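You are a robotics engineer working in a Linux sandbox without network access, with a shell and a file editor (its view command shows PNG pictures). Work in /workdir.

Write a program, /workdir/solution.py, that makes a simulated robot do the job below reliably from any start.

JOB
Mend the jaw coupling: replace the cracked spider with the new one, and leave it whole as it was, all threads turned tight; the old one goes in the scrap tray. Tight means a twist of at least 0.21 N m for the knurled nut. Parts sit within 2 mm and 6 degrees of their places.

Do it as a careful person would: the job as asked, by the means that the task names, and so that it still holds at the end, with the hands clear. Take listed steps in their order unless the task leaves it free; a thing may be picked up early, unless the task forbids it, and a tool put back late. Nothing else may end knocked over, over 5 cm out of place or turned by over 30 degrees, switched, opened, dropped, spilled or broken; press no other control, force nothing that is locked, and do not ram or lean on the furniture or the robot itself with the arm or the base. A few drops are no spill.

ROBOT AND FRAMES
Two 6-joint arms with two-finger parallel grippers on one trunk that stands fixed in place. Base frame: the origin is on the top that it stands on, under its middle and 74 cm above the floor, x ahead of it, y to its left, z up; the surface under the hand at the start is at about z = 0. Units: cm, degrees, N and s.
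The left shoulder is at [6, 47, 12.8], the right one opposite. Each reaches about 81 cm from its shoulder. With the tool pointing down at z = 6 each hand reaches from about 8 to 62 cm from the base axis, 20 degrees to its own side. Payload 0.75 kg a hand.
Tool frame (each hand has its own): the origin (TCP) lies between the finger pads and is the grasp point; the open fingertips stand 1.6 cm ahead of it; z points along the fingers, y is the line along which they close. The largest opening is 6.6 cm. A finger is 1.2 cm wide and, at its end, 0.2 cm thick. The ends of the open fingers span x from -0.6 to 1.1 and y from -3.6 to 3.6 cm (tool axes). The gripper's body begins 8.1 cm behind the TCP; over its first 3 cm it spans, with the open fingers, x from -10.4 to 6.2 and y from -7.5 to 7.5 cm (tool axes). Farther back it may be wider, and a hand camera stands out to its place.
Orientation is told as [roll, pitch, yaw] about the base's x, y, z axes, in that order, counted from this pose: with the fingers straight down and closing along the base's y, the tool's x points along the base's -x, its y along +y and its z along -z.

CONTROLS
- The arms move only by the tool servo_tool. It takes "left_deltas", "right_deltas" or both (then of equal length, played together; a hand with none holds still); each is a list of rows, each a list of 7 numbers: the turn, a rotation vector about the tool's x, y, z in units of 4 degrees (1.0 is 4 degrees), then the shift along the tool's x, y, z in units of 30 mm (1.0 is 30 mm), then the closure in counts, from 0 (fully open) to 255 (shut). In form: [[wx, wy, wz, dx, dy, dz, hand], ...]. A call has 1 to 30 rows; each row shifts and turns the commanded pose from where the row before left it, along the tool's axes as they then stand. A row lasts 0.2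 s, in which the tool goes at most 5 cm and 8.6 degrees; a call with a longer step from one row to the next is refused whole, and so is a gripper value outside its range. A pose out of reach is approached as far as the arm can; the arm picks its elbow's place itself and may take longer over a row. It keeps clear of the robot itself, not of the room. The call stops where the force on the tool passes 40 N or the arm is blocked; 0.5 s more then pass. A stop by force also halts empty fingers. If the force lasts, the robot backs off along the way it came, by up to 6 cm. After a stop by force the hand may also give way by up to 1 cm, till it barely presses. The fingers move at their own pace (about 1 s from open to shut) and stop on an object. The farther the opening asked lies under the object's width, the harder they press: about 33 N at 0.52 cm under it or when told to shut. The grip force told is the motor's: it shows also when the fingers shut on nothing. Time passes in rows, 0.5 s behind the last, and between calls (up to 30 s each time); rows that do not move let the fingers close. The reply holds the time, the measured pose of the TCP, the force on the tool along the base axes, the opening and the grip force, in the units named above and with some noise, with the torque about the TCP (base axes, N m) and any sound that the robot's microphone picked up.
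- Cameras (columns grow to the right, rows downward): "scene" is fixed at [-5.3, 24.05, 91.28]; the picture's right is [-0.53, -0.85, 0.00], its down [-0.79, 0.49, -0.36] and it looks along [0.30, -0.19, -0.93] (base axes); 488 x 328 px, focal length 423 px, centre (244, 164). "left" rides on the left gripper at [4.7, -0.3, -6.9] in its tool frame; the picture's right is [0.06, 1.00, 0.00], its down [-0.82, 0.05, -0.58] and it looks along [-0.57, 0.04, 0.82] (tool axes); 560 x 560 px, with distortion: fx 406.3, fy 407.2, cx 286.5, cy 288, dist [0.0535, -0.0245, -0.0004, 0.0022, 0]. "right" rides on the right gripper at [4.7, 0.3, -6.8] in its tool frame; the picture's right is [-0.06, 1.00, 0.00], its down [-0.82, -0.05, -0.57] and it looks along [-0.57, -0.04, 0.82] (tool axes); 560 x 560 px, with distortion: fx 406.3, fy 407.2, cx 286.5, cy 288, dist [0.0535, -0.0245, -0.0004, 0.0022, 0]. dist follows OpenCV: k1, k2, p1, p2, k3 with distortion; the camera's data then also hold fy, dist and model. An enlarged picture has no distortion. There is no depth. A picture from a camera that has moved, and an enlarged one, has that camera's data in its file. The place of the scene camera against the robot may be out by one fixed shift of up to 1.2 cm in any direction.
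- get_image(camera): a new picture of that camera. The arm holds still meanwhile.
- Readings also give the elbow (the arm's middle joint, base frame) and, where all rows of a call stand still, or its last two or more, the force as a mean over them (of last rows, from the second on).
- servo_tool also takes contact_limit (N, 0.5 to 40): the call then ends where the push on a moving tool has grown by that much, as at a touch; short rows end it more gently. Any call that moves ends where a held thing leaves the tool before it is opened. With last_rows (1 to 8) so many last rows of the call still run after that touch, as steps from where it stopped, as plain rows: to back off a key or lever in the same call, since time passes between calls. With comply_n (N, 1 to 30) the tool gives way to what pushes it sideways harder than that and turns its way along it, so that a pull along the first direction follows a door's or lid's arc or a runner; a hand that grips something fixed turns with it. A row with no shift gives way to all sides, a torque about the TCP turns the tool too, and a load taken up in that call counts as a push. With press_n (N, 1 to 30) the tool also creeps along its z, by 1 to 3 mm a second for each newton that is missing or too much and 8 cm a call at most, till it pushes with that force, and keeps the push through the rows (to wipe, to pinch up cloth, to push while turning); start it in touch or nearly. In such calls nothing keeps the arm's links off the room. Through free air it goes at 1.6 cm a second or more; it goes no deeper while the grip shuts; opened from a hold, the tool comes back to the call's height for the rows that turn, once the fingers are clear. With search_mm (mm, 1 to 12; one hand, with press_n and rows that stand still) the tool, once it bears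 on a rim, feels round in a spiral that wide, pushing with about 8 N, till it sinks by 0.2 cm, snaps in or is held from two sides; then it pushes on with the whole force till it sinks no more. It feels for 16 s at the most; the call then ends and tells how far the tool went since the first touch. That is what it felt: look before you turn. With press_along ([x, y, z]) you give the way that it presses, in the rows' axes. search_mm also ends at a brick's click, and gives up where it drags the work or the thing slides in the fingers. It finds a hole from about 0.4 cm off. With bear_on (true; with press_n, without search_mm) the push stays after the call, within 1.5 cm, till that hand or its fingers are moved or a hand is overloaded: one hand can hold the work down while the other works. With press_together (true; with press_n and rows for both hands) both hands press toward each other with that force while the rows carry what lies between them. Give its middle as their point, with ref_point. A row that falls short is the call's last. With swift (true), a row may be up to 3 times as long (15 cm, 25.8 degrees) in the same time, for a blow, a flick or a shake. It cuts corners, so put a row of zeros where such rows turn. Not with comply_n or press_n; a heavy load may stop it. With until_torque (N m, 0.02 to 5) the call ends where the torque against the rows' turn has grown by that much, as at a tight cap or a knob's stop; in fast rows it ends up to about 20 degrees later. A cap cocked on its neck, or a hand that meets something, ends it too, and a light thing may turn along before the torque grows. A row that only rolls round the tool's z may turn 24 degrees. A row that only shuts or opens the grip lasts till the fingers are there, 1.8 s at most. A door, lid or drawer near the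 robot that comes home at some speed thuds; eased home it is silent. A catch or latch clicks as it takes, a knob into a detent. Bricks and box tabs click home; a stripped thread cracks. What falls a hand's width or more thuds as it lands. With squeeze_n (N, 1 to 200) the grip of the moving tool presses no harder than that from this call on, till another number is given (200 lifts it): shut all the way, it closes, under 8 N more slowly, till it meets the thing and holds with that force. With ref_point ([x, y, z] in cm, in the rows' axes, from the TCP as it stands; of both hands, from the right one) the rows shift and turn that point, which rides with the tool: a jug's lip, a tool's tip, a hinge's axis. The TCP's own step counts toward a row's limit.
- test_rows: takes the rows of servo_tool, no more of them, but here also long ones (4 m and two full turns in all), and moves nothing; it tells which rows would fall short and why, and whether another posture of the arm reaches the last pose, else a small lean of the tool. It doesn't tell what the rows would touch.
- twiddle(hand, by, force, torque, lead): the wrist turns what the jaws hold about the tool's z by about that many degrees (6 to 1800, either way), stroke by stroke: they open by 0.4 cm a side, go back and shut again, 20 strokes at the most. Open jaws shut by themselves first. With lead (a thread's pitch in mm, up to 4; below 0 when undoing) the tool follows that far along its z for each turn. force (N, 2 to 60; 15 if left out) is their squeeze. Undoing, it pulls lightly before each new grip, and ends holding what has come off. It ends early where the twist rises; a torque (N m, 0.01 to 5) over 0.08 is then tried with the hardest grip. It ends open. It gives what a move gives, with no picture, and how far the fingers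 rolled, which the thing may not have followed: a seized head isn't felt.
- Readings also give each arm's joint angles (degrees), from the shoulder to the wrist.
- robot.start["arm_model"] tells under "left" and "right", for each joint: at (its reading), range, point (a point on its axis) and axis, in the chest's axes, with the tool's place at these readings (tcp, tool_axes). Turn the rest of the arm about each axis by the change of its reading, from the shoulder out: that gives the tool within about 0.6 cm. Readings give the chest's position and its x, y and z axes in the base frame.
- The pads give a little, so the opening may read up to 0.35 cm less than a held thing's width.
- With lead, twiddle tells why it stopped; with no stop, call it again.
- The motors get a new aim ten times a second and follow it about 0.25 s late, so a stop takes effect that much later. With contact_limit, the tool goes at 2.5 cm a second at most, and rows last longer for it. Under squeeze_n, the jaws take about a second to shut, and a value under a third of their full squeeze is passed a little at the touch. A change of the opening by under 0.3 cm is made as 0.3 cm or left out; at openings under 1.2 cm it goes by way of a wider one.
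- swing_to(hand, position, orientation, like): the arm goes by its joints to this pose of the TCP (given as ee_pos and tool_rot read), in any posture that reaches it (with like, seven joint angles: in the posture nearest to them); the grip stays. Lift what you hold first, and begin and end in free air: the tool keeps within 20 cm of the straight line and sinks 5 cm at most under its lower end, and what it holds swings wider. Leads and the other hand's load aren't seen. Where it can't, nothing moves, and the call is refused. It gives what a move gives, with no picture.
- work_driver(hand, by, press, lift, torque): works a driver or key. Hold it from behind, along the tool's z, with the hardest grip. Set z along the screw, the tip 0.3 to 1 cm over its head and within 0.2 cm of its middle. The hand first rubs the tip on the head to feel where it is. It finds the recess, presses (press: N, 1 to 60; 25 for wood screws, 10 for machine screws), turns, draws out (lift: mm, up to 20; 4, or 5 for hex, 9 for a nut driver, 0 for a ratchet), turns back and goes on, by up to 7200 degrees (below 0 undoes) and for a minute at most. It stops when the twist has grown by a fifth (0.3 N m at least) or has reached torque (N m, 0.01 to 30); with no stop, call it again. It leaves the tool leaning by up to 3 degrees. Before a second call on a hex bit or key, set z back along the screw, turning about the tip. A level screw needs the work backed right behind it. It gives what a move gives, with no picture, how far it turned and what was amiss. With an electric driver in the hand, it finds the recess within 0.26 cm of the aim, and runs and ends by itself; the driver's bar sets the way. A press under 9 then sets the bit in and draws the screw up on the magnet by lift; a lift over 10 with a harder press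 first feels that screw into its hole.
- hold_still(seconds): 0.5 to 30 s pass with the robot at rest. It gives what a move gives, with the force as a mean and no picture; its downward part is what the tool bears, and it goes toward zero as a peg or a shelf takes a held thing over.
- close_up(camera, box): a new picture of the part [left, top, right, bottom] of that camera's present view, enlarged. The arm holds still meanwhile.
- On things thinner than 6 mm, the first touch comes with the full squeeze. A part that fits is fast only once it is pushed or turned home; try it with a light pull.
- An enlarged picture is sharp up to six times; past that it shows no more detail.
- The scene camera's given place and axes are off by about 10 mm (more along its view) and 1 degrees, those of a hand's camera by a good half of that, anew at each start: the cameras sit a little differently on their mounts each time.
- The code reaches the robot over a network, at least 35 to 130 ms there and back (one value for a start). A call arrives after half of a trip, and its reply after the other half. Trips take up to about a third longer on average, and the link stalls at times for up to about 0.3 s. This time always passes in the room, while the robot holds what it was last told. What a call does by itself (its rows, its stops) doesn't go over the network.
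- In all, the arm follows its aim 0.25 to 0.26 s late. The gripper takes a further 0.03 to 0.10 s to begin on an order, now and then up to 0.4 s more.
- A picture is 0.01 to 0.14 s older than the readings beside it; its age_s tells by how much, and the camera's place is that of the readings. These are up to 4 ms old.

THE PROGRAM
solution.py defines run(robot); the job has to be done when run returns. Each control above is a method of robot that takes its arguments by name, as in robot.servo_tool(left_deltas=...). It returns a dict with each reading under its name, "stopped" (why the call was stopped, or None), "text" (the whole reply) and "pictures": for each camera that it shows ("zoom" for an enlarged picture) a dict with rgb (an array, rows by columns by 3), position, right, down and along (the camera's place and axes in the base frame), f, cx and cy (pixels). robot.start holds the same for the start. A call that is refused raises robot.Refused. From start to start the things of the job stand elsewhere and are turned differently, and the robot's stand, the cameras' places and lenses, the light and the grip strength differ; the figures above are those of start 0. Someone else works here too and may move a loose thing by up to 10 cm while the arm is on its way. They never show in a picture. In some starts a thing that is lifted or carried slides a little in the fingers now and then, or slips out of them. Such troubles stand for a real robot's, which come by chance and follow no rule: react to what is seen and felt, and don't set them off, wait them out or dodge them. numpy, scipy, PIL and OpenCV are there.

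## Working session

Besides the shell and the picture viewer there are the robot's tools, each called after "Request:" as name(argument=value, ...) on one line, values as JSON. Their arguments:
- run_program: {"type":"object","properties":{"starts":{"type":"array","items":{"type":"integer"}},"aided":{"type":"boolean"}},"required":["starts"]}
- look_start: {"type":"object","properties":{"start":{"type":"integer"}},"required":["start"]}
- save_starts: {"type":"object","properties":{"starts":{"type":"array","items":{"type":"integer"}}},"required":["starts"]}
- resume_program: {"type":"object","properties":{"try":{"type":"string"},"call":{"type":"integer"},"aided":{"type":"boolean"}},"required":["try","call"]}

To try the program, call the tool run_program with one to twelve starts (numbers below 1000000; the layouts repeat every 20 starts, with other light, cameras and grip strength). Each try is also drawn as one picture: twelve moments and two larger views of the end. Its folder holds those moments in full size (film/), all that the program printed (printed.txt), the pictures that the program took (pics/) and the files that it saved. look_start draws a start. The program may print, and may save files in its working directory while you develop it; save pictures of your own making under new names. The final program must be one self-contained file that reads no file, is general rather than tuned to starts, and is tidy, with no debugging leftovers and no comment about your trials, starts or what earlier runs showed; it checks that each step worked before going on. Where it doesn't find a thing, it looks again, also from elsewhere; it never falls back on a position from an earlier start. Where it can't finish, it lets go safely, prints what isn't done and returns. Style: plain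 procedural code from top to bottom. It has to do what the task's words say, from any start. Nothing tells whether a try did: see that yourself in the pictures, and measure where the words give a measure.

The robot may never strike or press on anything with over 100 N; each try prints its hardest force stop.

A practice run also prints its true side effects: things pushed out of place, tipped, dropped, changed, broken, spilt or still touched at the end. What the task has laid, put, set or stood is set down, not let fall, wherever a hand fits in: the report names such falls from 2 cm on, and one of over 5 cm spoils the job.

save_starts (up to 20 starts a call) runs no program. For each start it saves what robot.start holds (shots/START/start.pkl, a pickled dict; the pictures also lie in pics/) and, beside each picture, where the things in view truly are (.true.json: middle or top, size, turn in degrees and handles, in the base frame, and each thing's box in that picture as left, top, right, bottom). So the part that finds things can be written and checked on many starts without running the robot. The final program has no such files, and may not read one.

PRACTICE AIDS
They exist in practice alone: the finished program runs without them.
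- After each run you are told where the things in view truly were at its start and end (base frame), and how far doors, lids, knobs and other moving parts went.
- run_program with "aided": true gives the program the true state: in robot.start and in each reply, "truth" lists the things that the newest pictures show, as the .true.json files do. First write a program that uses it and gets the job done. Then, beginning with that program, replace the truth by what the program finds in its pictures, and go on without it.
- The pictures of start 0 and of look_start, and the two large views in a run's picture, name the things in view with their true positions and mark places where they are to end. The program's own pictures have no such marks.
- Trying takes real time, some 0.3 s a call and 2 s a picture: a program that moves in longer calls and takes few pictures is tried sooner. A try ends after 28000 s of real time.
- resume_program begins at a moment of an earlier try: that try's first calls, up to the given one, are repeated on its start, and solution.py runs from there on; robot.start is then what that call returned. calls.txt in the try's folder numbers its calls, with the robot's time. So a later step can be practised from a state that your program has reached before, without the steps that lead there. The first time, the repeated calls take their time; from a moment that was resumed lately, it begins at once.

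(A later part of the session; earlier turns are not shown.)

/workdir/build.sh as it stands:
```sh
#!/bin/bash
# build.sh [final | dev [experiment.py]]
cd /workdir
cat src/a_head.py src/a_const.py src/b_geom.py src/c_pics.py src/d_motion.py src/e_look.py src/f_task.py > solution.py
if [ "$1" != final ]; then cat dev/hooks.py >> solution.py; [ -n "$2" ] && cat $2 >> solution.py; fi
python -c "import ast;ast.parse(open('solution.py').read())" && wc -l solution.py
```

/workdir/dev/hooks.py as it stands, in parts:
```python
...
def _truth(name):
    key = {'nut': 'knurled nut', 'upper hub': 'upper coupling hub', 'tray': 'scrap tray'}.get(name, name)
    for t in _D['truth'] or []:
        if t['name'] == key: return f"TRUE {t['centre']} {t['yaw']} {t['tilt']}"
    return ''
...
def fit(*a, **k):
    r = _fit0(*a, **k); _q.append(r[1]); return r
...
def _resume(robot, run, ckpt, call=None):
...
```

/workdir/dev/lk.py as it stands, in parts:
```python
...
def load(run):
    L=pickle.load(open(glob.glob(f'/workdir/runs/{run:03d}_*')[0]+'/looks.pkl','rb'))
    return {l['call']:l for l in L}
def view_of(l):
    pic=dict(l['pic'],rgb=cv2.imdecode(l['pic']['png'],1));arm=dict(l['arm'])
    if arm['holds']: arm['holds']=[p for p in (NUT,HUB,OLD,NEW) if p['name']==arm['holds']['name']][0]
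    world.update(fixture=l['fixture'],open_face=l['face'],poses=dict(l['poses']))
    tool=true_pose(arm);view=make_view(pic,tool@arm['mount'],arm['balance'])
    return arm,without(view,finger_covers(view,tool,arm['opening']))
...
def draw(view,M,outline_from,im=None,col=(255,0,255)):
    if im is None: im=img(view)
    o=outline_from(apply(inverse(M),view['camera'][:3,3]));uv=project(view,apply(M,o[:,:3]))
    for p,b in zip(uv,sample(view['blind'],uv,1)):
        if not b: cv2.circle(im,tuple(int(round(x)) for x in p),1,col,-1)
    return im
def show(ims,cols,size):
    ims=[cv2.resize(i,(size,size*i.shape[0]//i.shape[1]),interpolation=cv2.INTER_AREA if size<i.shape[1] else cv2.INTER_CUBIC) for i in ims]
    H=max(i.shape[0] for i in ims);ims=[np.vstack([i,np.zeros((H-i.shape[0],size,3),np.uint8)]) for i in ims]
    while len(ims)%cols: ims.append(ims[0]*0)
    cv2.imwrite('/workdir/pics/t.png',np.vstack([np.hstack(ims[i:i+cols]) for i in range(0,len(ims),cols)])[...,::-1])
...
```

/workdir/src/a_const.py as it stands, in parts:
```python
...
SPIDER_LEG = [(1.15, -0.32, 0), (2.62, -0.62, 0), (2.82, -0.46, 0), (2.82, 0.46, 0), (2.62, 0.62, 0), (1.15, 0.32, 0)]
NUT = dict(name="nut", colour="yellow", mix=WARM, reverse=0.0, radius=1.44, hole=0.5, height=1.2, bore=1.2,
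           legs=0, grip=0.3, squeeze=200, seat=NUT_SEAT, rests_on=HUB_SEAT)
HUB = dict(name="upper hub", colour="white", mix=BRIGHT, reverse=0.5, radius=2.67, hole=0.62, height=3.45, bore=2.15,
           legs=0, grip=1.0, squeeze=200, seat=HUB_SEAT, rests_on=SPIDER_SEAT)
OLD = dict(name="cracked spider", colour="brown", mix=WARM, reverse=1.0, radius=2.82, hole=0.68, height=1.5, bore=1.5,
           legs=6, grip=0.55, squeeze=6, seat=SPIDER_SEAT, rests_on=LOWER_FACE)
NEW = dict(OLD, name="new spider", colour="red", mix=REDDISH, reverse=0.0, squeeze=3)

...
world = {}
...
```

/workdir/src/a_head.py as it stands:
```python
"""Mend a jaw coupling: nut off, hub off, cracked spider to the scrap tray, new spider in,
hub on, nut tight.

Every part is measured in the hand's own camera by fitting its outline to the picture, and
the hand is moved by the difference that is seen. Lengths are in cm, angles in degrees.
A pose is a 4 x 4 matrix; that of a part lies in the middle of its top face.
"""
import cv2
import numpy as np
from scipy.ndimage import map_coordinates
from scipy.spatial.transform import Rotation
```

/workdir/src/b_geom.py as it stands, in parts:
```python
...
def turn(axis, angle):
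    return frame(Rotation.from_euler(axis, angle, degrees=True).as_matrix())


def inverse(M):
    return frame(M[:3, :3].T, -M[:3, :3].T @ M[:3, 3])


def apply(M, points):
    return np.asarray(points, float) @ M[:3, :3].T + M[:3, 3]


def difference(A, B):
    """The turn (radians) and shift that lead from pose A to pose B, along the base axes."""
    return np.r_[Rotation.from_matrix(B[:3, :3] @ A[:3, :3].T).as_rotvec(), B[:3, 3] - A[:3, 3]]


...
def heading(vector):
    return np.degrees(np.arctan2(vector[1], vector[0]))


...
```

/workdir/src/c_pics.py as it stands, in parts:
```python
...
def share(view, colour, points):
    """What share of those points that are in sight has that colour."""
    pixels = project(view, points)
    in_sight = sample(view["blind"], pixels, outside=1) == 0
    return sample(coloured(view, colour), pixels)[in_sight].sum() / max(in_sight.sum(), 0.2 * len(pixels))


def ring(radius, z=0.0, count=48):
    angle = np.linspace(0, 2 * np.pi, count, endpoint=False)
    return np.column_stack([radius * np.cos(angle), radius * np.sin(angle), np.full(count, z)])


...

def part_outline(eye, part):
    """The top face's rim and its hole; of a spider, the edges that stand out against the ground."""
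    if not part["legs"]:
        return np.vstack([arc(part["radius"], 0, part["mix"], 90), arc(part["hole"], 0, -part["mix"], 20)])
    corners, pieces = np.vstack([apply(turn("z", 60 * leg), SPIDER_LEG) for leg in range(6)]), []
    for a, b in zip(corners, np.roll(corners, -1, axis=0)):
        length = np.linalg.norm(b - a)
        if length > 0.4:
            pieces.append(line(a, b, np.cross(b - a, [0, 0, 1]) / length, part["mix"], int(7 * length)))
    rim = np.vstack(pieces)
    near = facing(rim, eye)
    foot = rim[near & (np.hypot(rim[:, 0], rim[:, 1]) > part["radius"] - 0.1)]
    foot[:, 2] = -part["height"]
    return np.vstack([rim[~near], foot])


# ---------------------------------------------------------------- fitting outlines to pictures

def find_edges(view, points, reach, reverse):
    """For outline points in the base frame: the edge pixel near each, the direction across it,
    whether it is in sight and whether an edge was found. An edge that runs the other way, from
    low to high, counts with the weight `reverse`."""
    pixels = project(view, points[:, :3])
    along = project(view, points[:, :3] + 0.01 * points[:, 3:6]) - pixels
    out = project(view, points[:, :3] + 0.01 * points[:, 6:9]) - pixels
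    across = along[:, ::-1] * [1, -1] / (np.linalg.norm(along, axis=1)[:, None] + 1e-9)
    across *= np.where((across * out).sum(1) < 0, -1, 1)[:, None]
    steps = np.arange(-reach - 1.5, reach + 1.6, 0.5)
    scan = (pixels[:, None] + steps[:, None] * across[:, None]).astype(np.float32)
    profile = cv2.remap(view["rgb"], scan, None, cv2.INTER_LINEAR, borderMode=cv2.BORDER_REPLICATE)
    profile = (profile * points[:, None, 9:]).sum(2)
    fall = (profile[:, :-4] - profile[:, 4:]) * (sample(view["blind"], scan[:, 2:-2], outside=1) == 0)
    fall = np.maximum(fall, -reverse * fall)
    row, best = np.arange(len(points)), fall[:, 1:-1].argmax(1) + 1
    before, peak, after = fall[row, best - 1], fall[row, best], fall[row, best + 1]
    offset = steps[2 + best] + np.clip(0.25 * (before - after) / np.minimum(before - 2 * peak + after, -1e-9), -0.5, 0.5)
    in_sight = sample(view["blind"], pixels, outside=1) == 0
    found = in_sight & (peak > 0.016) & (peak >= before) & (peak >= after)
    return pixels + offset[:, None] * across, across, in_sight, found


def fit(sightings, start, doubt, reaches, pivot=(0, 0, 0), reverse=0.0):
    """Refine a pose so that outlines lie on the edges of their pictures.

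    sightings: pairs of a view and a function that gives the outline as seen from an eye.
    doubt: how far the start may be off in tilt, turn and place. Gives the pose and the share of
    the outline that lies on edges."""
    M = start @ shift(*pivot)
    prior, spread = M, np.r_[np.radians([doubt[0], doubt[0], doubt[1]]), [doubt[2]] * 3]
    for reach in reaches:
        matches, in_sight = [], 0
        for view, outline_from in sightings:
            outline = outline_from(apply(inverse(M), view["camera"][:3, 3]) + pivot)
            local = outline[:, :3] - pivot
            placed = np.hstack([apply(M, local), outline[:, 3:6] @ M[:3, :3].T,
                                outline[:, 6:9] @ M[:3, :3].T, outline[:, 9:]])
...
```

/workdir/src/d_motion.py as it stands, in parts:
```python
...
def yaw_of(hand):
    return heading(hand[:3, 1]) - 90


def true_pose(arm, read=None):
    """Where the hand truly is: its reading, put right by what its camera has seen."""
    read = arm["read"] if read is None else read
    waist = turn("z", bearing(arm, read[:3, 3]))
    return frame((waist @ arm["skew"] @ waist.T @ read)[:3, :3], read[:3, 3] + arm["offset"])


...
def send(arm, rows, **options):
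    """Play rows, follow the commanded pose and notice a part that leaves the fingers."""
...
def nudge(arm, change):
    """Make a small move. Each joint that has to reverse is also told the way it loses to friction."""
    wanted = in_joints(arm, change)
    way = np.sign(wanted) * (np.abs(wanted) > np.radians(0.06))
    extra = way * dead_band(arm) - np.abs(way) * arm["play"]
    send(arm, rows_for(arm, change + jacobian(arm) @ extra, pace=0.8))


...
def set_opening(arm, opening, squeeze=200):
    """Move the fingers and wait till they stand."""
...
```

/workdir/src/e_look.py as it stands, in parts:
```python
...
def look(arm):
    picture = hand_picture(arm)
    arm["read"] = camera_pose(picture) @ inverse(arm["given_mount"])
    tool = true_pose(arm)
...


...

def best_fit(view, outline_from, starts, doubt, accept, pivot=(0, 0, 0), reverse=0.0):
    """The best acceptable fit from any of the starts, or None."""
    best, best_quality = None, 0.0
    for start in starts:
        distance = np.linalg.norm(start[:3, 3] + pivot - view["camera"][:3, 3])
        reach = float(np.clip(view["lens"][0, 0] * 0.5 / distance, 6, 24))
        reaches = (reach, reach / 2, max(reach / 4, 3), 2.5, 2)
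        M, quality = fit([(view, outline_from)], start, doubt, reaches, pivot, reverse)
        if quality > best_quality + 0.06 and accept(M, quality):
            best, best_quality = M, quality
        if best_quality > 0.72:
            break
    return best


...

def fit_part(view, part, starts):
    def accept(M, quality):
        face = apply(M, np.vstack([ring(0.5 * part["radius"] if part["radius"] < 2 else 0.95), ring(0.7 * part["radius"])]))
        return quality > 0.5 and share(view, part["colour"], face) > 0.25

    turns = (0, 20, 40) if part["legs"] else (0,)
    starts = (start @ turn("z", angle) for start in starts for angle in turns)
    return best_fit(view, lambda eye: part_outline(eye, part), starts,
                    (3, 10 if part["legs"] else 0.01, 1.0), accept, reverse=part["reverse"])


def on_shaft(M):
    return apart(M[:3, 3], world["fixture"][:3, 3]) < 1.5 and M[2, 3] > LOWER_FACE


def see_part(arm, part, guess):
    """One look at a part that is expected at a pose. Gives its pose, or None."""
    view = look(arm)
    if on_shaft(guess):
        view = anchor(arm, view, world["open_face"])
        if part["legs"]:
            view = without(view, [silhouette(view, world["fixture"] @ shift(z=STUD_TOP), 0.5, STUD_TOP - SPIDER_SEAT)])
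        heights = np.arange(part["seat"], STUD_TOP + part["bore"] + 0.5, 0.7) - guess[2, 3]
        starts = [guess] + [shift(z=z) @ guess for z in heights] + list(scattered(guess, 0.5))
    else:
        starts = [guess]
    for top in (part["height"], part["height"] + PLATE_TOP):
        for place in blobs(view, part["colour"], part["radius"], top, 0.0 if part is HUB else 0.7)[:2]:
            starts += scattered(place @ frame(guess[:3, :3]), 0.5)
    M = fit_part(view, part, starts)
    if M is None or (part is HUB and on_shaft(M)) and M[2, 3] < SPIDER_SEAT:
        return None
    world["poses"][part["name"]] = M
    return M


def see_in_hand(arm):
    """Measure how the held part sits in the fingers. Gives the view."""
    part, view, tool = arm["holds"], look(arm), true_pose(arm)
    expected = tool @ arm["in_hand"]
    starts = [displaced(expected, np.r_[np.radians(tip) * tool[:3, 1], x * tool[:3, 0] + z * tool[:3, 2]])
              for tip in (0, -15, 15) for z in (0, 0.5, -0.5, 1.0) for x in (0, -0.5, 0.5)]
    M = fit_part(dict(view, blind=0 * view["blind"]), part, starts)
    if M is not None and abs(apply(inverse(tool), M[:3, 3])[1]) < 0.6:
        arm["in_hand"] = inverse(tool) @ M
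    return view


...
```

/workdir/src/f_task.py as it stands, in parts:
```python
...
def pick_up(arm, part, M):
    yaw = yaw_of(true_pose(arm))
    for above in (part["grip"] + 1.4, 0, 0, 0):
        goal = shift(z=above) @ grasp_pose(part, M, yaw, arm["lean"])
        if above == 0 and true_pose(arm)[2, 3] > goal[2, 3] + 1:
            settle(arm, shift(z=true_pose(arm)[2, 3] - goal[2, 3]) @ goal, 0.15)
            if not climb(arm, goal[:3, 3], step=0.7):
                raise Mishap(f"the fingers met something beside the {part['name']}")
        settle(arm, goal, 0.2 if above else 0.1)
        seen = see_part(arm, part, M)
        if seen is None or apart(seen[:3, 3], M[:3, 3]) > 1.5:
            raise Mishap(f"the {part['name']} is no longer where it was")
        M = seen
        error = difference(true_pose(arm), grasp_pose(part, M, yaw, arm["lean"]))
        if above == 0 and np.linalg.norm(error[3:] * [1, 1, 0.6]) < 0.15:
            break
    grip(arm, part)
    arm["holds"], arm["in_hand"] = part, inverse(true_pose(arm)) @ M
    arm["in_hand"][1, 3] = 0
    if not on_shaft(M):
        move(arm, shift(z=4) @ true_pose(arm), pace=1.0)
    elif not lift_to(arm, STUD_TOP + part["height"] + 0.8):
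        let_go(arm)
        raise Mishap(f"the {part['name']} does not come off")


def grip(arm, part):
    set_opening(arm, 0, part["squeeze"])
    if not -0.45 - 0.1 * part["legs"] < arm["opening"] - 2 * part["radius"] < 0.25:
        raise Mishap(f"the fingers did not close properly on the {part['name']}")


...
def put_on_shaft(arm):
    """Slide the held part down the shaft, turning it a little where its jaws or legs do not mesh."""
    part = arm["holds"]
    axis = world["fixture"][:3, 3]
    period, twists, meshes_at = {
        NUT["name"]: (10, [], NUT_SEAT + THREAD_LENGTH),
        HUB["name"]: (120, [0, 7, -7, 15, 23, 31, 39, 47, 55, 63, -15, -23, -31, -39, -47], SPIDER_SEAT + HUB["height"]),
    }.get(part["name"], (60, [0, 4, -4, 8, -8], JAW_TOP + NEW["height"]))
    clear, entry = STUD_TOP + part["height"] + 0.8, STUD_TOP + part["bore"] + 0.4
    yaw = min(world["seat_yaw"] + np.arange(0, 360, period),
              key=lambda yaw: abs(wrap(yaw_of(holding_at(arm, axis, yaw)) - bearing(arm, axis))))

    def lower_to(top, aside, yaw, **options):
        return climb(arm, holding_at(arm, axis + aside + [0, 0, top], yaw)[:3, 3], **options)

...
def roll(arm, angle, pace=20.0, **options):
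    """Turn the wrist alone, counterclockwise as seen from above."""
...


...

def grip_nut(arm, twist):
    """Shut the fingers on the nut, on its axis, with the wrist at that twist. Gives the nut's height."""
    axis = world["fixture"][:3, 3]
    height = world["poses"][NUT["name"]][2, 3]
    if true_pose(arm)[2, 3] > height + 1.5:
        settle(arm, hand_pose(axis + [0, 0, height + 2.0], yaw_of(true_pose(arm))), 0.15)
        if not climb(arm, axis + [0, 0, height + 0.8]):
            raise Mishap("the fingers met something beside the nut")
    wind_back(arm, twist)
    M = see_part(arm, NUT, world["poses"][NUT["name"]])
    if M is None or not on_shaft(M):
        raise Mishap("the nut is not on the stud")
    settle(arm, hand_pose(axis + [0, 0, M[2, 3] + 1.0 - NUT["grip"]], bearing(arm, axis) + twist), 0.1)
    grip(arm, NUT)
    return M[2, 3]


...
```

```bash
cd /workdir && grep -v fit_fixture runs/014_start3/printed.txt | cut -c1-200 | head -120; rm -f pics/t.png; python dev/lk.py 14 3 400 573 580 587
```

```text
[318 0s] scrap_old_spider CKPT
[318 0s]  hover_over cracked spider
[322 387s]   see_part -> cracked spider q 0.84/1 [29.35  0.65  8.94] yaw -0.6 tilt 0.8 TRUE [29.0, 0.0, 8.2] -90.0 0
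[322 387s]  hover_over -> left yaw -91 lean 5
[322 387s]  hover_over cracked spider
[324 388s]   see_part -> cracked spider q 0.84/1 [29.35  0.62  8.94] yaw -0.5 tilt 0.9 TRUE [29.0, 0.0, 8.2] -90.0 0
[324 388s]  hover_over -> left yaw -91 lean 5
[324 388s]  pick_up cracked spider
[326 391s]   settle -> n=2 [0.04 0.03 0.11] [ 0.7 -0.   0.1]
[327 391s]   see_part -> cracked spider q 0.86/1 [29.34  0.55  8.93] yaw -0.6 tilt 0.7 TRUE [29.0, 0.0, 8.2] -90.0 0
[327 391s]   settle -> n=0 [-0.11 -0.05  0.  ] [ 0.5 -0.   0.1]
[329 393s]   climb -> True n=2 to [29.34  0.43  9.44] at [29.14  0.45  9.45]
[333 396s]   settle -> n=4 [ 0.04  0.06 -0.08] [-0.3  0.1 -0.2]
[334 396s]   see_part -> cracked spider q 0.83/1 [29.33  0.58  8.94] yaw -0.6 tilt 0.7 TRUE [29.0, 0.0, 8.2] -90.0 0
[338 400s]   settle -> n=4 [-0.03  0.02 -0.05] [ 0.1 -0.  -0.3]
[339 400s]   see_part -> cracked spider q 0.86/1 [29.34  0.58  8.94] yaw -0.6 tilt 0.6 TRUE [29.0, 0.0, 8.2] -90.0 0
[340 401s]   settle -> n=1 [ 0.03 -0.04  0.02] [-0.1  0.  -0.6]
[341 401s]   see_part -> cracked spider q 0.89/1 [29.34  0.58  8.95] yaw -0.5 tilt 0.7 TRUE [29.0, 0.0, 8.2] -90.0 0
[353 412s]   climb -> True n=10 to [29.19  0.61 15.34] at [29.22  0.45 15.28] part [29.22  0.42 14.84] yaw -0.4 tilt 0.7
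[353 412s]  pick_up -> opening 5.6
[353 412s]  put_in_tray left
[356 415s]   see_in_hand -> q 0.97/1 op 5.6 [0.01 0.   0.41] at [30.69 20.57 14.22] yaw 43.1 tilt 3.4 TRUE [30.5, 20.0, 13.4] -46.0 3
[356 415s]   see_tray -> [29.32 17.23  0.  ] yaw 90.0 tilt 0.0 0.55 TRUE [29.2, 16.4, 1.5] -92.0 0
[358 416s]   see_in_hand -> q 0.98/1 op 5.6 [0.01 0.   0.4 ] at [26.49 21.34 12.92] yaw 38.4 tilt 5.3 TRUE [26.2, 20.8, 12.1] -51.0 5
[358 416s]   see_tray -> [29.32 17.23  0.  ] yaw 90.0 tilt 0.0 0.35 TRUE [29.2, 16.4, 1.5] -92.0 0
[358 416s]   set_down [29.3 17.2  0. ]
[361 419s]    see_in_hand -> q 0.98/1 op 5.6 [0.01 0.   0.4 ] at [29.76 16.65  6.46] yaw 60.0 tilt 1.4 TRUE [29.6, 16.1, 5.6] -29.0 1
[362 420s]    settle -> n=1 [ 0.02  0.05 -0.03] [1.  0.9 0.2]
[371 428s]    climb -> False n=9 to [29.3  17.24  0.3 ] at [29.25 17.19  2.21] part [29.27 17.17  1.82] yaw 60.0 tilt 1.7
[373 430s]  hover_over cracked spider
[375 432s]   see_part -> cracked spider q 0.80/1 [29.42 17.62  2.09] yaw 60.4 tilt 1.0 TRUE [29.2, 17.0, 1.2] -29.0 0
[375 432s]  hover_over -> left yaw -30 lean 0
[375 432s] put_on CKPT
[375 432s]  hover_over new spider
[380 443s]   see_part -> new spider q 1.00/4 [ 20.74 -10.63   1.53] yaw -16.1 tilt 0.5 TRUE [20.4, -11.6, 0.8] 135.0 0
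[382 446s]   see_part -> new spider q 1.00/1 [ 20.77 -10.91   1.58] yaw -16.7 tilt 0.6 TRUE [20.4, -11.6, 0.8] 135.0 0
[382 446s]  hover_over -> right yaw 74 lean 8
[382 446s]  pick_up new spider
[383 448s]   settle -> n=1 [-0.01  0.    0.06] [-0.9 -0.9 -0.7]
[384 448s]   see_part -> new spider q 1.00/1 [ 20.82 -10.87   1.55] yaw -16.7 tilt 0.7 TRUE [20.4, -11.6, 0.8] 135.0 0
[386 450s]   settle -> n=2 [0.06 0.11 0.1 ] [ 0.4 -0.2  0.4]
[389 452s]   climb -> True n=3 to [ 20.84 -10.8    2.09] at [ 20.88 -10.76   2.16]
[389 452s]   settle -> n=0 [-0.05 -0.05 -0.07] [ 0.6 -0.1  0.4]
[390 452s]   see_part -> new spider q 1.00/1 [ 20.79 -10.88   1.52] yaw -16.7 tilt 0.7 TRUE [20.4, -11.6, 0.8] 135.0 0
[393 458s]  pick_up -> opening 5.15
[393 458s]  put_on_shaft CKPT
[396 461s]   see_in_hand -> q 0.87/1 op 5.15 [-0.27  0.05  1.01] at [28.96  1.23 15.91] yaw -0.7 tilt 5.2 TRUE [28.6, 0.0, 15.6] 150.0 1
[396 461s]   measure_at_shaft -> [-0.47  0.51 15.84] yaw -0.6 tilt 5.1 op 5.15
[400 465s]   settle -> n=4 [0.02 0.11 0.09] [ 0.5 -0.3  0.2]
[402 466s]   settle -> n=2 [ 0.    0.04 -0.02] [ 0.3 -0.   0.2]
[403 466s]   see_in_hand -> q 0.83/1 op 5.15 [-0.24  0.04  1.54] at [29.38  0.6  13.99] yaw -0.4 tilt 0.3 TRUE [29.1, -0.5, 13.8] 150.0 5
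[403 466s]   measure_at_shaft -> [ 0.08  0.03 14.05] yaw -0.4 tilt 0.2 op 5.15
[409 472s]   climb -> True n=6 to [29.4   0.36 14.63] at [29.32  0.31 14.72] part [29.27  0.63 13.2 ] yaw 0.1 tilt 0.4
[410 472s]   see_in_hand -> q 0.79/2 op 5.18 [-0.08  0.06  1.24] at [29.3   0.46 13.49] yaw -0.5 tilt 7.6 TRUE [29.0, -0.7, 13.2] 151.0 4
[410 472s]   measure_at_shaft -> [-0.05 -0.24 13.49] yaw -0.4 tilt 7.6 op 5.18
[414 476s]   climb -> True n=4 to [29.44  0.69 11.79] at [29.28  0.66 11.68] part [29.22  0.78 10.44] yaw 0.3 tilt 7.2
[415 476s]   see_in_hand -> q 0.94/1 op 5.62 [ 0.13  0.01 -0.08] at [29.31  0.53 11.74] yaw 0.3 tilt 6.2 TRUE [29.0, -0.1, 10.9] 151.0 6
[415 476s]   measure_at_shaft -> [-0.05 -0.14 11.75] yaw 0.4 tilt 6.4 op 5.62
[421 482s]   climb -> True n=5 to [29.36  0.79  8.41] at [29.24  0.62  8.46] part [29.23  0.5   8.55] yaw -0.5 tilt 2.0
[422 482s]   see_in_hand -> q 0.82/1 op 5.65 [ 0.07  0.03 -0.5 ] at [29.26  0.64  8.92] yaw -1.1 tilt 0.2 TRUE [28.9, -0.1, 8.2] 149.0 0
[422 482s]   measure_at_shaft -> [-0.07 -0.11  8.97] yaw -1.0 tilt 0.1 op 5.65
[424 485s]  hover_over new spider
[429 496s]   see_part -> new spider q 1.00/1 [29.29  0.58  8.98] yaw -1.0 tilt 0.6 TRUE [28.9, -0.1, 8.2] 149.0 0
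[429 496s]  hover_over -> left yaw -91 lean 5
[429 496s] put_on CKPT
[429 496s]  hover_over upper hub
[433 501s]   see_part -> upper hub q 0.84/1 [17.07 13.97  3.6 ] yaw -14.2 tilt 0.7 TRUE [16.6, 13.2, 1.7] -104.0 0
[433 501s]  hover_over -> left yaw -72 lean 5
[433 501s]  pick_up upper hub
[435 504s]   settle -> n=2 [ 0.07 -0.02  0.27] [-0.1  0.2 -0.2]
[436 504s]   see_part -> upper hub q 0.82/1 [17.05 13.91  3.59] yaw -14.2 tilt 0.4 TRUE [16.6, 13.2, 1.7] -104.0 0
[436 504s]   settle -> n=0 [-0.05 -0.13  0.  ] [-0.5  0.  -0.3]
[439 507s]   climb -> True n=3 to [17.09 13.8   3.65] at [17.01 13.91  3.42]
[444 511s]   settle -> n=5 [-0.06  0.03  0.  ] [-0.1 -0.1 -0. ]
[445 511s]   see_part -> upper hub q 0.85/1 [17.06 13.9   3.61] yaw -14.2 tilt 0.3 TRUE [16.6, 13.2, 1.7] -104.0 0
[448 515s]  pick_up -> opening 5.31
[448 515s]  put_on_shaft CKPT
[451 519s]   see_in_hand -> q 0.89/13 op 5.31 [0.24 0.01 0.12] at [29.21  0.74 18.28] yaw -0.9 tilt 2.2 TRUE [28.9, 0.1, 16.4] -87.0 1
[451 519s]   measure_at_shaft -> [-0.09  0.03 18.14] yaw -1.2 tilt 2.4 op 5.31
[456 524s]   settle -> n=5 [-0.1  -0.02  0.02] [-0.4 -0.6 -0. ]
[457 525s]   settle -> n=1 [-0.01 -0.07 -0.04] [-0.2 -0.1 -0.1]
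[458 525s]   see_in_hand -> q 0.79/1 op 5.31 [0.17 0.01 0.13] at [29.47  0.74 15.17] yaw -0.2 tilt 2.1 TRUE [29.0, 0.2, 13.4] -86.0 2
[458 525s]   measure_at_shaft -> [ 0.14  0.1  15.23] yaw -0.1 tilt 2.1 op 5.31
[461 528s]   settle -> n=3 [ 0.02 -0.   -0.03] [0.2 0.3 0.2]
[462 528s]   see_in_hand -> q 0.77/1 op 5.31 [0.17 0.01 0.12] at [29.39  0.72 15.21] yaw -0.5 tilt 0.6 TRUE [29.0, 0.1, 13.4] -86.0 1
[462 528s]   measure_at_shaft -> [ 0.03  0.07 15.14] yaw -0.5 tilt 0.6 op 5.31
[465 531s]   climb -> True n=3 to [29.43  0.53 13.89] at [29.38  0.58 13.98] part [29.31  0.71 13.85] yaw -0.6 tilt 0.6
[466 531s]   see_in_hand -> q 0.78/1 op 5.31 [0.17 0.01 0.13] at [29.38  0.76 13.84] yaw -0.5 tilt 0.5 TRUE [29.0, 0.1, 12.1] -86.0 1
[466 531s]   measure_at_shaft -> [ 0.02  0.1  13.86] yaw -0.5 tilt 0.4 op 5.31
[469 533s]   climb -> True n=3 to [29.43  0.52 12.84] at [29.39  0.48 12.81] part [29.32  0.61 12.67] yaw -0.6 tilt 0.5
[470 533s]   see_in_hand -> q 0.82/1 op 5.31 [0.17 0.01 0.13] at [29.42  0.67 12.68] yaw -0.6 tilt 0.7 TRUE [29.0, 0.0, 10.9] -86.0 1
[470 533s]   measure_at_shaft -> [ 0.04  0.02 12.67] yaw -0.5 tilt 0.7 op 5.31
[475 538s]   climb -> False n=4 to [29.43  0.52 10.84] at [29.38  0.47 12.31] part [29.31  0.61 12.18] yaw -0.2 tilt 0.5
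[476 538s]   see_in_hand -> q 0.76/1 op 5.31 [0.19 0.01 0.11] at [29.36  0.7  12.19] yaw -0.2 tilt 1.3 TRUE [29.0, 0.0, 10.5] -86.0 2
[476 538s]   measure_at_shaft -> [ 0.03  0.02 12.18] yaw -0.1 tilt 1.2 op 5.31
[478 540s]   climb -> True n=2 to [29.47  0.53 12.78] at [29.39  0.51 13.06] part [29.3   0.66 12.93] yaw 0.0 tilt 0.7
[482 543s]   climb -> True n=4 to [29.45  0.51 12.83] at [29.38  0.5  12.81] part [29.29  0.65 12.68] yaw -0.0 tilt 0.8
[483 543s]   see_in_hand -> q 0.75/1 op 5.31 [0.18 0.01 0.12] at [29.37  0.68 12.64] yaw 0.0 tilt 1.3 TRUE [29.0, 0.0, 10.9] -85.0 2
[483 543s]   measure_at_shaft -> [ 0.03  0.04 12.65] yaw 0.0 tilt 1.4 op 5.31
[487 547s]   climb -> False n=3 to [29.46  0.53 10.83] at [29.46  0.5  12.52] part [29.35  0.63 12.39] yaw 6.4 tilt 0.2
[488 547s]   see_in_hand -> q 0.87/1 op 5.31 [ 0.25 -0.    0.1 ] at [29.37  0.75 12.39] yaw 6.5 tilt 1.1 TRUE [29.0, 0.1, 10.6] -79.0 0
[488 547s]   measure_at_shaft -> [ 0.02  0.09 12.37] yaw 6.5 tilt 1.1 op 5.31
[495 552s]   climb -> True n=7 to [29.53  0.57 12.76] at [29.44  0.49 12.68] part [29.29  0.68 12.58] yaw 6.5 tilt 0.1
[495 552s]   climb -> True n=0 to [29.49  0.46 12.68] at [29.44  0.49 12.68] part [29.29  0.68 12.58] yaw 6.5 tilt 0.1
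[496 552s]   see_in_hand -> q 0.88/1 op 5.31 [ 0.26 -0.    0.1 ] at [29.34  0.75 12.57] yaw 6.5 tilt 1.2 TRUE [29.0, 0.1, 10.8] -79.0 0
[496 552s]   measure_at_shaft -> [ 0.    0.09 12.58] yaw 6.5 tilt 1.2 op 5.31
[504 559s]   climb -> False n=7 to [29.47  0.43 10.8 ] at [29.44  0.47 11.21] part [29.32  0.7  11.12] yaw -6.8 tilt 0.8
[505 559s]   see_in_hand -> q 0.83/1 op 5.31 [0.28 0.02 0.06] at [29.45  0.74 11.17] yaw -6.8 tilt 1.2 TRUE [29.0, 0.0, 9.4] -91.0 0
[505 559s]   measure_at_shaft -> [ 0.01  0.07 11.11] yaw -6.7 tilt 1.2 op 5.31
[507 562s]  hover_over upper hub
[509 563s]   see_part -> upper hub q 0.83/1 [29.39  0.68 11.09] yaw -6.7 tilt 0.4 TRUE [29.0, 0.0, 9.4] -91.0 0
[509 563s]  hover_over -> left yaw -64 lean 5
[509 563s] put_on CKPT
[509 563s]  hover_over nut
[512 566s]   see_part -> nut q 0.85/1 [16.27  5.79  1.2 ] yaw -30.9 tilt 0.6 TRUE [15.9, 5.0, 0.6] 116.0 0
[512 566s]  hover_over -> left yaw -91 lean 5
[512 566s]  pick_up nut
[514 569s]   settle -> n=2 [0.07 0.11 0.05] [0.2 0.1 0.7]
[515 569s]   see_part -> nut q 0.80/1 [16.36  5.77  1.25] yaw -30.9 tilt 0.5 TRUE [15.9, 5.0, 0.6] 116.0 0
[515 569s]   settle -> n=0 [-0.01  0.05  0.  ] [ 0.2 -0.2  0.7]
```

View /workdir/pics/t.png

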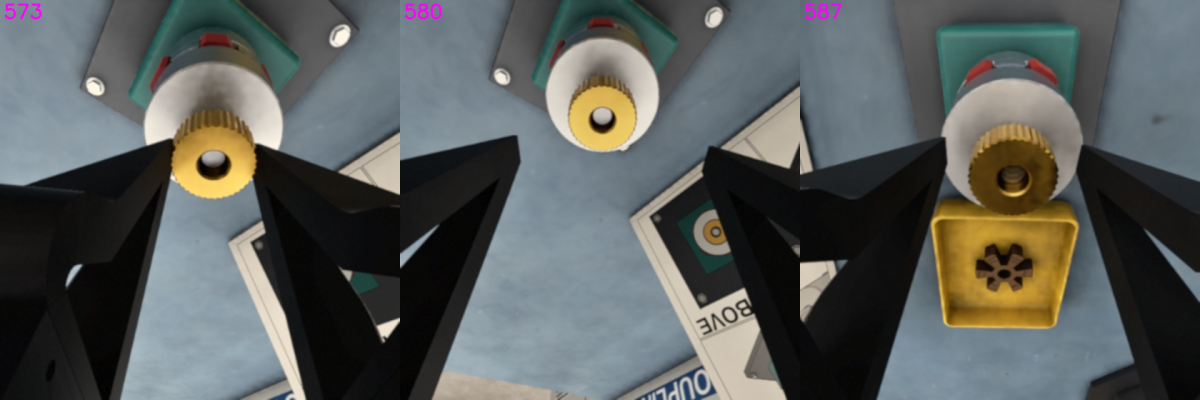

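```bash
cd /workdir && cat > dev/t9.py <<'E'
exec(open('/workdir/dev/lk.py').read().split("if __name__")[0])
L=load(14);ims=[]
arm,_=view_of(L[390]);ih=inverse(true_pose(arm))@L[396]['poses'][NEW['name']];ih[1,3]=0;print(ih[:3,3],np.degrees(np.arccos(-ih[2,2])))
for c in (390,396,403,410,415,422):
    arm,v=view_of(L[c]);v['blind']*=0
    ims.append(draw(v,true_pose(arm)@ih,lambda e:part_outline(e,NEW)))
show([i[30:480,50:500] for i in ims],3,450)
for c in (396,403,410):
    arm,v=view_of(L[c]);v['blind']*=0;tool=true_pose(arm);g=tool@ih
    ay=(inverse(g)@tool)[:3,1]
    for sy in (1,0.96,0.915):
      for sx in (1,1.025,1.05,1.08):
        S=sx*(np.diag([1,1,0])-np.outer(ay,ay))+sy*np.outer(ay,ay)+np.diag([0,0,1])
        def of(e):
            o=part_outline(e,NEW);o[:,:3]=o[:,:3]@S;return o
        M,q=fit([(v,of)],g,(3,10,1),(14,7,3.5,2.5,2));m=inverse(tool)@M
        if q>0.7: print(c,sy,sx,round(q,2),m[:3,3].round(2),np.degrees(difference(ih,m)[:3]).round(1))
E
rm -f pics/t.png; python dev/t9.py
```

```text
[0.2112554  0.         0.57780504] 7.113521562014495
396 1 1.05 0.81 [-0.13  0.04  0.83] [ 0.6 -1.3  0.5]
396 1 1.08 1.0 [-0.25  0.04  0.97] [ 0.  -0.5  0.4]
396 0.96 1 0.8 [0.08 0.02 0.53] [ 0.7 -1.7  0.5]
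396 0.96 1.025 0.95 [-0.01  0.02  0.63] [ 0.1 -0.9  0.5]
396 0.96 1.05 1.0 [-0.08  0.02  0.72] [ 0.1 -0.2  0.4]
396 0.96 1.08 0.76 [-0.19  0.03  0.85] [-1.3  1.  -0.1]
396 0.915 1 0.98 [0.14 0.   0.4 ] [-0.  -0.4  0.3]
403 1 1.05 0.79 [-0.11  0.04  1.35] [ 1.  -1.   0.6]
403 1 1.08 1.0 [-0.23  0.04  1.5 ] [ 0.1 -0.1  0.4]
403 0.96 1 0.77 [0.11 0.01 1.02] [ 1.1 -1.4  0.6]
403 0.96 1.025 1.0 [0.01 0.02 1.15] [ 0.1 -0.6  0.5]
403 0.96 1.05 0.98 [-0.06  0.02  1.23] [-0.1  0.3  0.3]
403 0.96 1.08 0.76 [-0.16  0.03  1.37] [-1.3  1.4  0.1]
403 0.915 1 0.97 [0.17 0.   0.89] [-0.1  0.1  0.3]
403 0.915 1.025 0.72 [0.08 0.01 1.02] [-1.5  1.2  0.1]
410 1 1.05 0.78 [0.02 0.04 1.13] [ 0.7 -8.8  0.6]
410 1 1.08 1.0 [-0.09  0.04  1.27] [-0.2 -7.7  0.4]
410 0.96 1 0.75 [0.25 0.01 0.79] [ 0.8 -9.2  0.6]
410 0.96 1.025 1.0 [0.14 0.02 0.93] [-0.1 -8.3  0.4]
410 0.96 1.05 0.9 [0.07 0.03 1.02] [-0.4 -7.4  0.2]
410 0.96 1.08 0.85 [0.13 0.02 0.94] [-0.6 -5.1  0.1]
410 0.915 1 0.88 [0.3  0.   0.68] [-0.4 -7.5  0.2]
410 0.915 1.025 0.73 [0.28 0.   0.7 ] [-1.9 -5.5 -0.1]
```

View /workdir/pics/t.png

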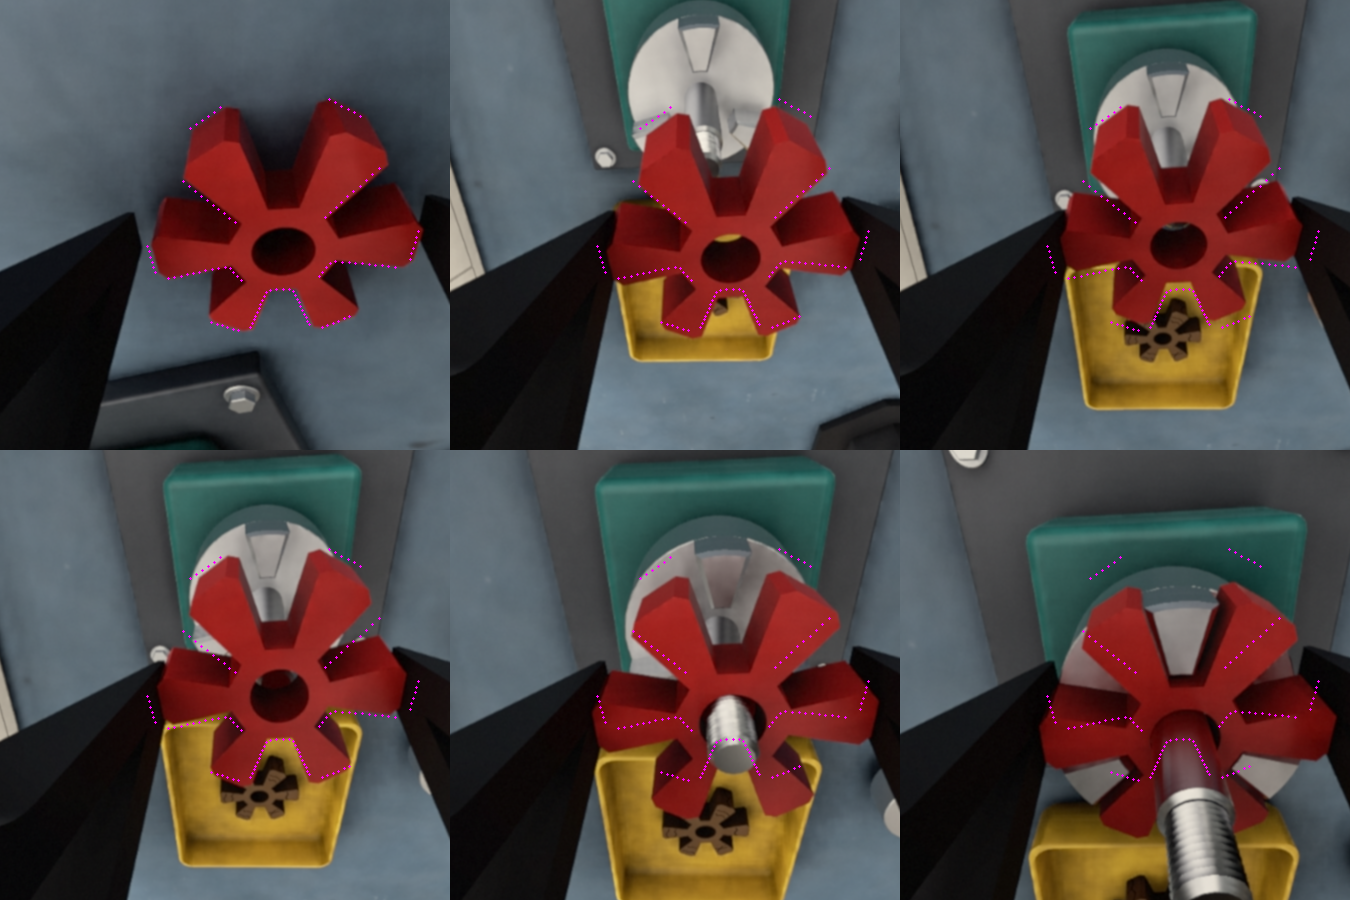

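```bash
cd /workdir && grep -v fit_fixture runs/014_start3/printed.txt | cut -c1-200 | sed -n 120,150p; cat > dev/ed.py <<'E'
def sub(p,pairs):
    p='/workdir/'+p;s=open(p).read()
    for a,b in pairs:
        assert s.count(a)>=1,(p,a)
        s=s.replace(a,b)
    open(p,'w').write(s)
def cut(p,a,b,new):
    p='/workdir/'+p;s=open(p).read();i=s.index(a);j=s.index(b,i) if b else len(s)
    open(p,'w').write(s[:i]+new+s[j:])
E
python - <<'E'
exec(open('/workdir/dev/ed.py').read())
sub('src/a_const.py',[(' reverse=0.0,',''),(' reverse=0.5,',''),(' reverse=1.0,',''),(', squeeze=3)',')'),('squeeze=6','squeeze=7')])
sub('src/c_pics.py',[('''def part_outline(eye, part):
    """The top face's rim and its hole; of a spider, the edges that stand out against the ground."""''','''def part_outline(eye, part, squash=1.0):
    """The top face's rim and its hole; of a spider, which may be squashed along its x, the edges
    that stand out against the ground."""'''),
('''    foot[:, 2] = -part["height"]
    return np.vstack([rim[~near], foot])''','''    foot[:, 2] = -part["height"]
    outline = np.vstack([rim[~near], foot])
    outline[:, 0] *= squash
    return outline'''),
('''    whether it is in sight and whether an edge was found. An edge that runs the other way, from
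    low to high, counts with the weight `reverse`."""''','''    whether it is in sight and whether an edge was found."""'''),
('    fall = np.maximum(fall, -reverse * fall)\n','    fall = np.abs(fall) if either_way else fall\n'),
('reach, reverse)','reach, either_way)'),('reverse=0.0):','either_way=False):'),
('''    doubt: how far the start may be off in tilt, turn and place. Gives the pose and the share of
    the outline that lies on edges."""''','''    doubt: how far the start may be off in tilt, turn and place.
    either_way: edges count too where the outside is higher than the inside.
    Gives the pose and the share of the outline that lies on edges."""''')])
sub('src/e_look.py',[('reverse=0.0):','either_way=False):'),('pivot, reverse)','pivot, either_way)')])
cut('src/e_look.py','def fit_part','def on_shaft','''def fit_part(view, part, starts, squash=1.0):
    face = np.vstack([ring(0.5 * part["radius"] if part is NUT else 0.95), ring(0.7 * part["radius"])])
    for either_way in (False, True):
        def accept(M, quality):
            return quality > (0.62 if either_way else 0.55) and share(view, part["colour"], apply(M, face)) > 0.25

        M = best_fit(view, lambda eye: part_outline(eye, part, squash), starts,
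                     (3, 10 if part["legs"] else 0.01, 1.0), accept, either_way=either_way)
        if M is not None:
            return M
    return None


''')
sub('src/e_look.py',[('''    M = fit_part(view, part, starts)
    if M is None or''','''    turns = (0, 20, 40) if part["legs"] else (0,)
    M = fit_part(view, part, [start @ turn("z", angle) for start in starts for angle in turns])
    if M is None or'''),
('''    M = fit_part(dict(view, blind=0 * view["blind"]), part, starts)''','''    squash = min((arm["opening"] + 0.08) / (2 * part["radius"]), 1.0)
    M = fit_part(dict(view, blind=0 * view["blind"]), part, starts, squash)''')])
sub('src/f_task.py',[('''    grip(arm, part)
    arm["holds"]''','''    grip(arm, part)
    if part["legs"]:
        M = M @ turn("z", 60 * round((yaw_of(true_pose(arm)) + 90 - heading(M[:3, 0])) / 60))
    arm["holds"]'''),
('''(120, [0, 7, -7, 15, 23, 31, 39, 47, 55, 63, -15, -23, -31, -39, -47], SPIDER''','''(120, sorted(range(-60, 61, 5), key=abs), SPIDER'''),
('''def grip(arm, part):
    set_opening(arm, 0, part["squeeze"])''','''def grip(arm, part, squeeze=None):
    set_opening(arm, 0, squeeze or part["squeeze"])'''),
('def grip_nut(arm, twist):','def grip_nut(arm, twist, squeeze=None):'),('    grip(arm, NUT)\n','    grip(arm, NUT, squeeze)\n')])
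E
cat > dev/x4.py <<'E'
def _experiment(robot):
    _resume(robot,14,580)
    arm=world['arms'][1]
    for _ in range(12):
        height = grip_nut(arm, 150, 10)
        nudge(arm, np.array([0, 0, 0, 0, 0, -0.15]))
        reply = roll(arm, -300, pace=15, until_torque=0.1)
        if reply["stopped"] or height<12.33: break
    grip_nut(arm, 100)
    for k in range(40):
        r=send(arm,[np.array([0,0,0.5,0,0,0])]+[np.zeros(6)]*2)
        print(k,arm['joints'][6],r['left_torque'],r['left_opening'],r['stopped'],[l for l in r['text'].split('\n') if 'ound' in l or 'eard' in l],end=' ')
        if k%3==0: look(arm);print(_truth('nut'))
        else: print()
    set_opening(arm,5);see_part(arm,NUT,world['poses']['nut'])
E
./build.sh dev dev/x4.py
```

```text
[515 569s]   settle -> n=0 [-0.01  0.05  0.  ] [ 0.2 -0.2  0.7]
[518 572s]   climb -> True n=3 to [16.36  5.65  2.01] at [16.33  5.67  1.87]
[521 575s]   settle -> n=3 [ 0.   -0.01  0.06] [-0.7 -0.2  0.1]
[522 575s]   see_part -> nut q 0.80/1 [16.35  5.76  1.24] yaw -30.9 tilt 0.4 TRUE [15.9, 5.0, 0.6] 116.0 0
[525 579s]   !! servo_tool stopped in row 4 (left hand): the held thing left the tool; the commanded pose is now the measured one ['stops so far: 1', 'stopped in row 4 (left hand): the held thing left
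[526 582s]   !! hold_still None ['stops so far: 1']
Trying again: the nut slipped out of the fingers.
[528 584s]  hover_over nut
[530 586s]   see_part -> nut q 0.83/1 [16.4   6.16  1.36] yaw -31.0 tilt 0.7 TRUE [15.9, 5.4, 0.6] 120.0 0
[530 586s]  hover_over -> left yaw -91 lean 5
[530 586s]  pick_up nut
[532 589s]   settle -> n=2 [0.08 0.03 0.08] [0.9 0.9 0. ]
[533 589s]   see_part -> nut q 0.83/1 [16.37  6.15  1.22] yaw -31.0 tilt 0.8 TRUE [15.9, 5.4, 0.6] 120.0 0
[535 591s]   settle -> n=2 [ 0.12 -0.   -0.02] [0.1 0.1 0.2]
[538 594s]   climb -> True n=3 to [16.38  6.03  1.98] at [16.42  6.03  1.94]
[538 594s]   settle -> n=0 [-0.03 -0.    0.04] [ 0.1 -0.   0.1]
[539 594s]   see_part -> nut q 0.80/1 [16.39  6.13  1.26] yaw -31.0 tilt 0.8 TRUE [15.9, 5.4, 0.6] 120.0 0
[543 597s]   settle -> n=4 [ 0.    0.08 -0.05] [-0.5 -0.3  0. ]
[544 597s]   see_part -> nut q 0.77/1 [16.37  6.14  1.22] yaw -31.0 tilt 0.6 TRUE [15.9, 5.4, 0.6] 120.0 0
[547 600s]   settle -> n=3 [ 0.08  0.04 -0.01] [0.1 0.2 0.1]
[548 600s]   see_part -> nut q 0.78/1 [16.37  6.13  1.23] yaw -31.0 tilt 0.6 TRUE [15.9, 5.4, 0.6] 120.0 0
[551 604s]  pick_up -> opening 2.83
[551 604s]  put_on_shaft CKPT
[554 607s]   see_in_hand -> q 0.72/36 op 2.83 [0.2  0.01 1.03] at [29.46  0.81 16.03] yaw -0.0 tilt 1.0 TRUE [29.1, 0.1, 15.4] 151.0 1
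[554 607s]   measure_at_shaft -> [ 0.07  0.16 16.03] yaw -0.2 tilt 1.2 op 2.83
[558 611s]   settle -> n=4 [-0.04 -0.05  0.13] [-0.3 -0.2 -0.5]
[560 613s]   settle -> n=2 [-0.04 -0.07 -0.02] [ 0.2  0.1 -0.1]
[561 613s]   see_in_hand -> q 0.76/1 op 2.83 [0.19 0.01 1.05] at [29.46  0.76 14.22] yaw 0.2 tilt 0.3 TRUE [29.1, 0.1, 13.6] 151.0 0
[561 613s]   measure_at_shaft -> [ 0.11  0.08 14.23] yaw 0.3 tilt 0.2 op 2.83
[562 614s]   settle -> n=1 [-0.02 -0.06  0.03] [-0.1  0.1 -0.5]
[563 614s]   see_in_hand -> q 0.77/1 op 2.83 [0.2  0.01 1.04] at [29.44  0.78 14.17] yaw 0.6 tilt 0.2 TRUE [29.1, 0.1, 13.6] 152.0 0
1363 solution.py
```

Request:
resume_program(try="014_start3", call=580, aided=true)

```text
start 3: the program ran to its end; ended at 640 s after 8 calls; force stops 4, the hardest at 54 N; side effects: none; picture: runs/015_start3/film.png
truly, at the start (base frame, cm): new spider middle [20.4, -11.6, 0.8], turned 135.0 degrees; upper coupling hub middle [29.0, 0.0, 9.4], turned -90.0 degrees; knurled nut middle [29.0, 0.0, 11.7], turned -90.0 degrees; cracked spider middle [29.0, 0.0, 8.2], turned -90.0 degrees; scrap top [29.2, 16.4, 0.4], turned -92.0 degrees; scrap tray middle [29.2, 16.4, 1.5], turned -92.0 degrees; leaflet middle [53.9, 5.5, 13.3], turned -100.0 degrees
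truly, at the end (base frame, cm): new spider middle [28.9, 0.0, 9.7], turned 146.0 degrees; upper coupling hub middle [16.6, 13.2, 1.7], turned -104.0 degrees; knurled nut middle [15.9, 5.0, 0.6], turned 116.0 degrees; cracked spider middle [29.1, 0.0, 8.2], turned -91.0 degrees; scrap top [29.2, 16.4, 0.4], turned -92.0 degrees; scrap tray middle [29.2, 16.4, 1.5], turned -92.0 degrees; leaflet middle [53.9, 5.5, 13.3], turned -100.0 degrees
[582 632s] !! servo_tool None ['left hand out of reach, approached as far as the arm can: row 9 (row 9: the arm is stretched; short by 1.0 cm and 2.0 degrees)', 'stops so far: 5, the hardest at 54 N']
[583 634s] settle -> n=3 [-0.12 -0.07  0.06] [-0.1 -0.1 -0. ]
[585 636s] climb -> True n=2 to [29.36  0.66 13.79] at [29.25  0.93 13.76]
[588 640s] fit_fixture -> q 0.62/7 [29.19  0.27 12.7 ] yaw 0.0 tilt 0.1
[588 640s] see_part -> nut q 1.00/12 [16.56  5.84  1.64] yaw -0.3 tilt 1.2 TRUE [15.9, 5.0, 0.6] 116.0 0
Traceback (most recent call last):
  File "solution.py", line 1334, in run
    try: (globals().get('_experiment') or _run0)(robot)
         ~~~~~~~~~~~~~~~~~~~~~~~~~~~~~~~~~~~~~~~^^^^^^^
  File "solution.py", line 1353, in _experiment
    height = grip_nut(arm, 150, 10)
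  File "solution.py", line 1161, in grip_nut
    raise Mishap("the nut is not on the stud")
<run_path>.Mishap: the nut is not on the stud

[588 640s] end; cpu 1
```

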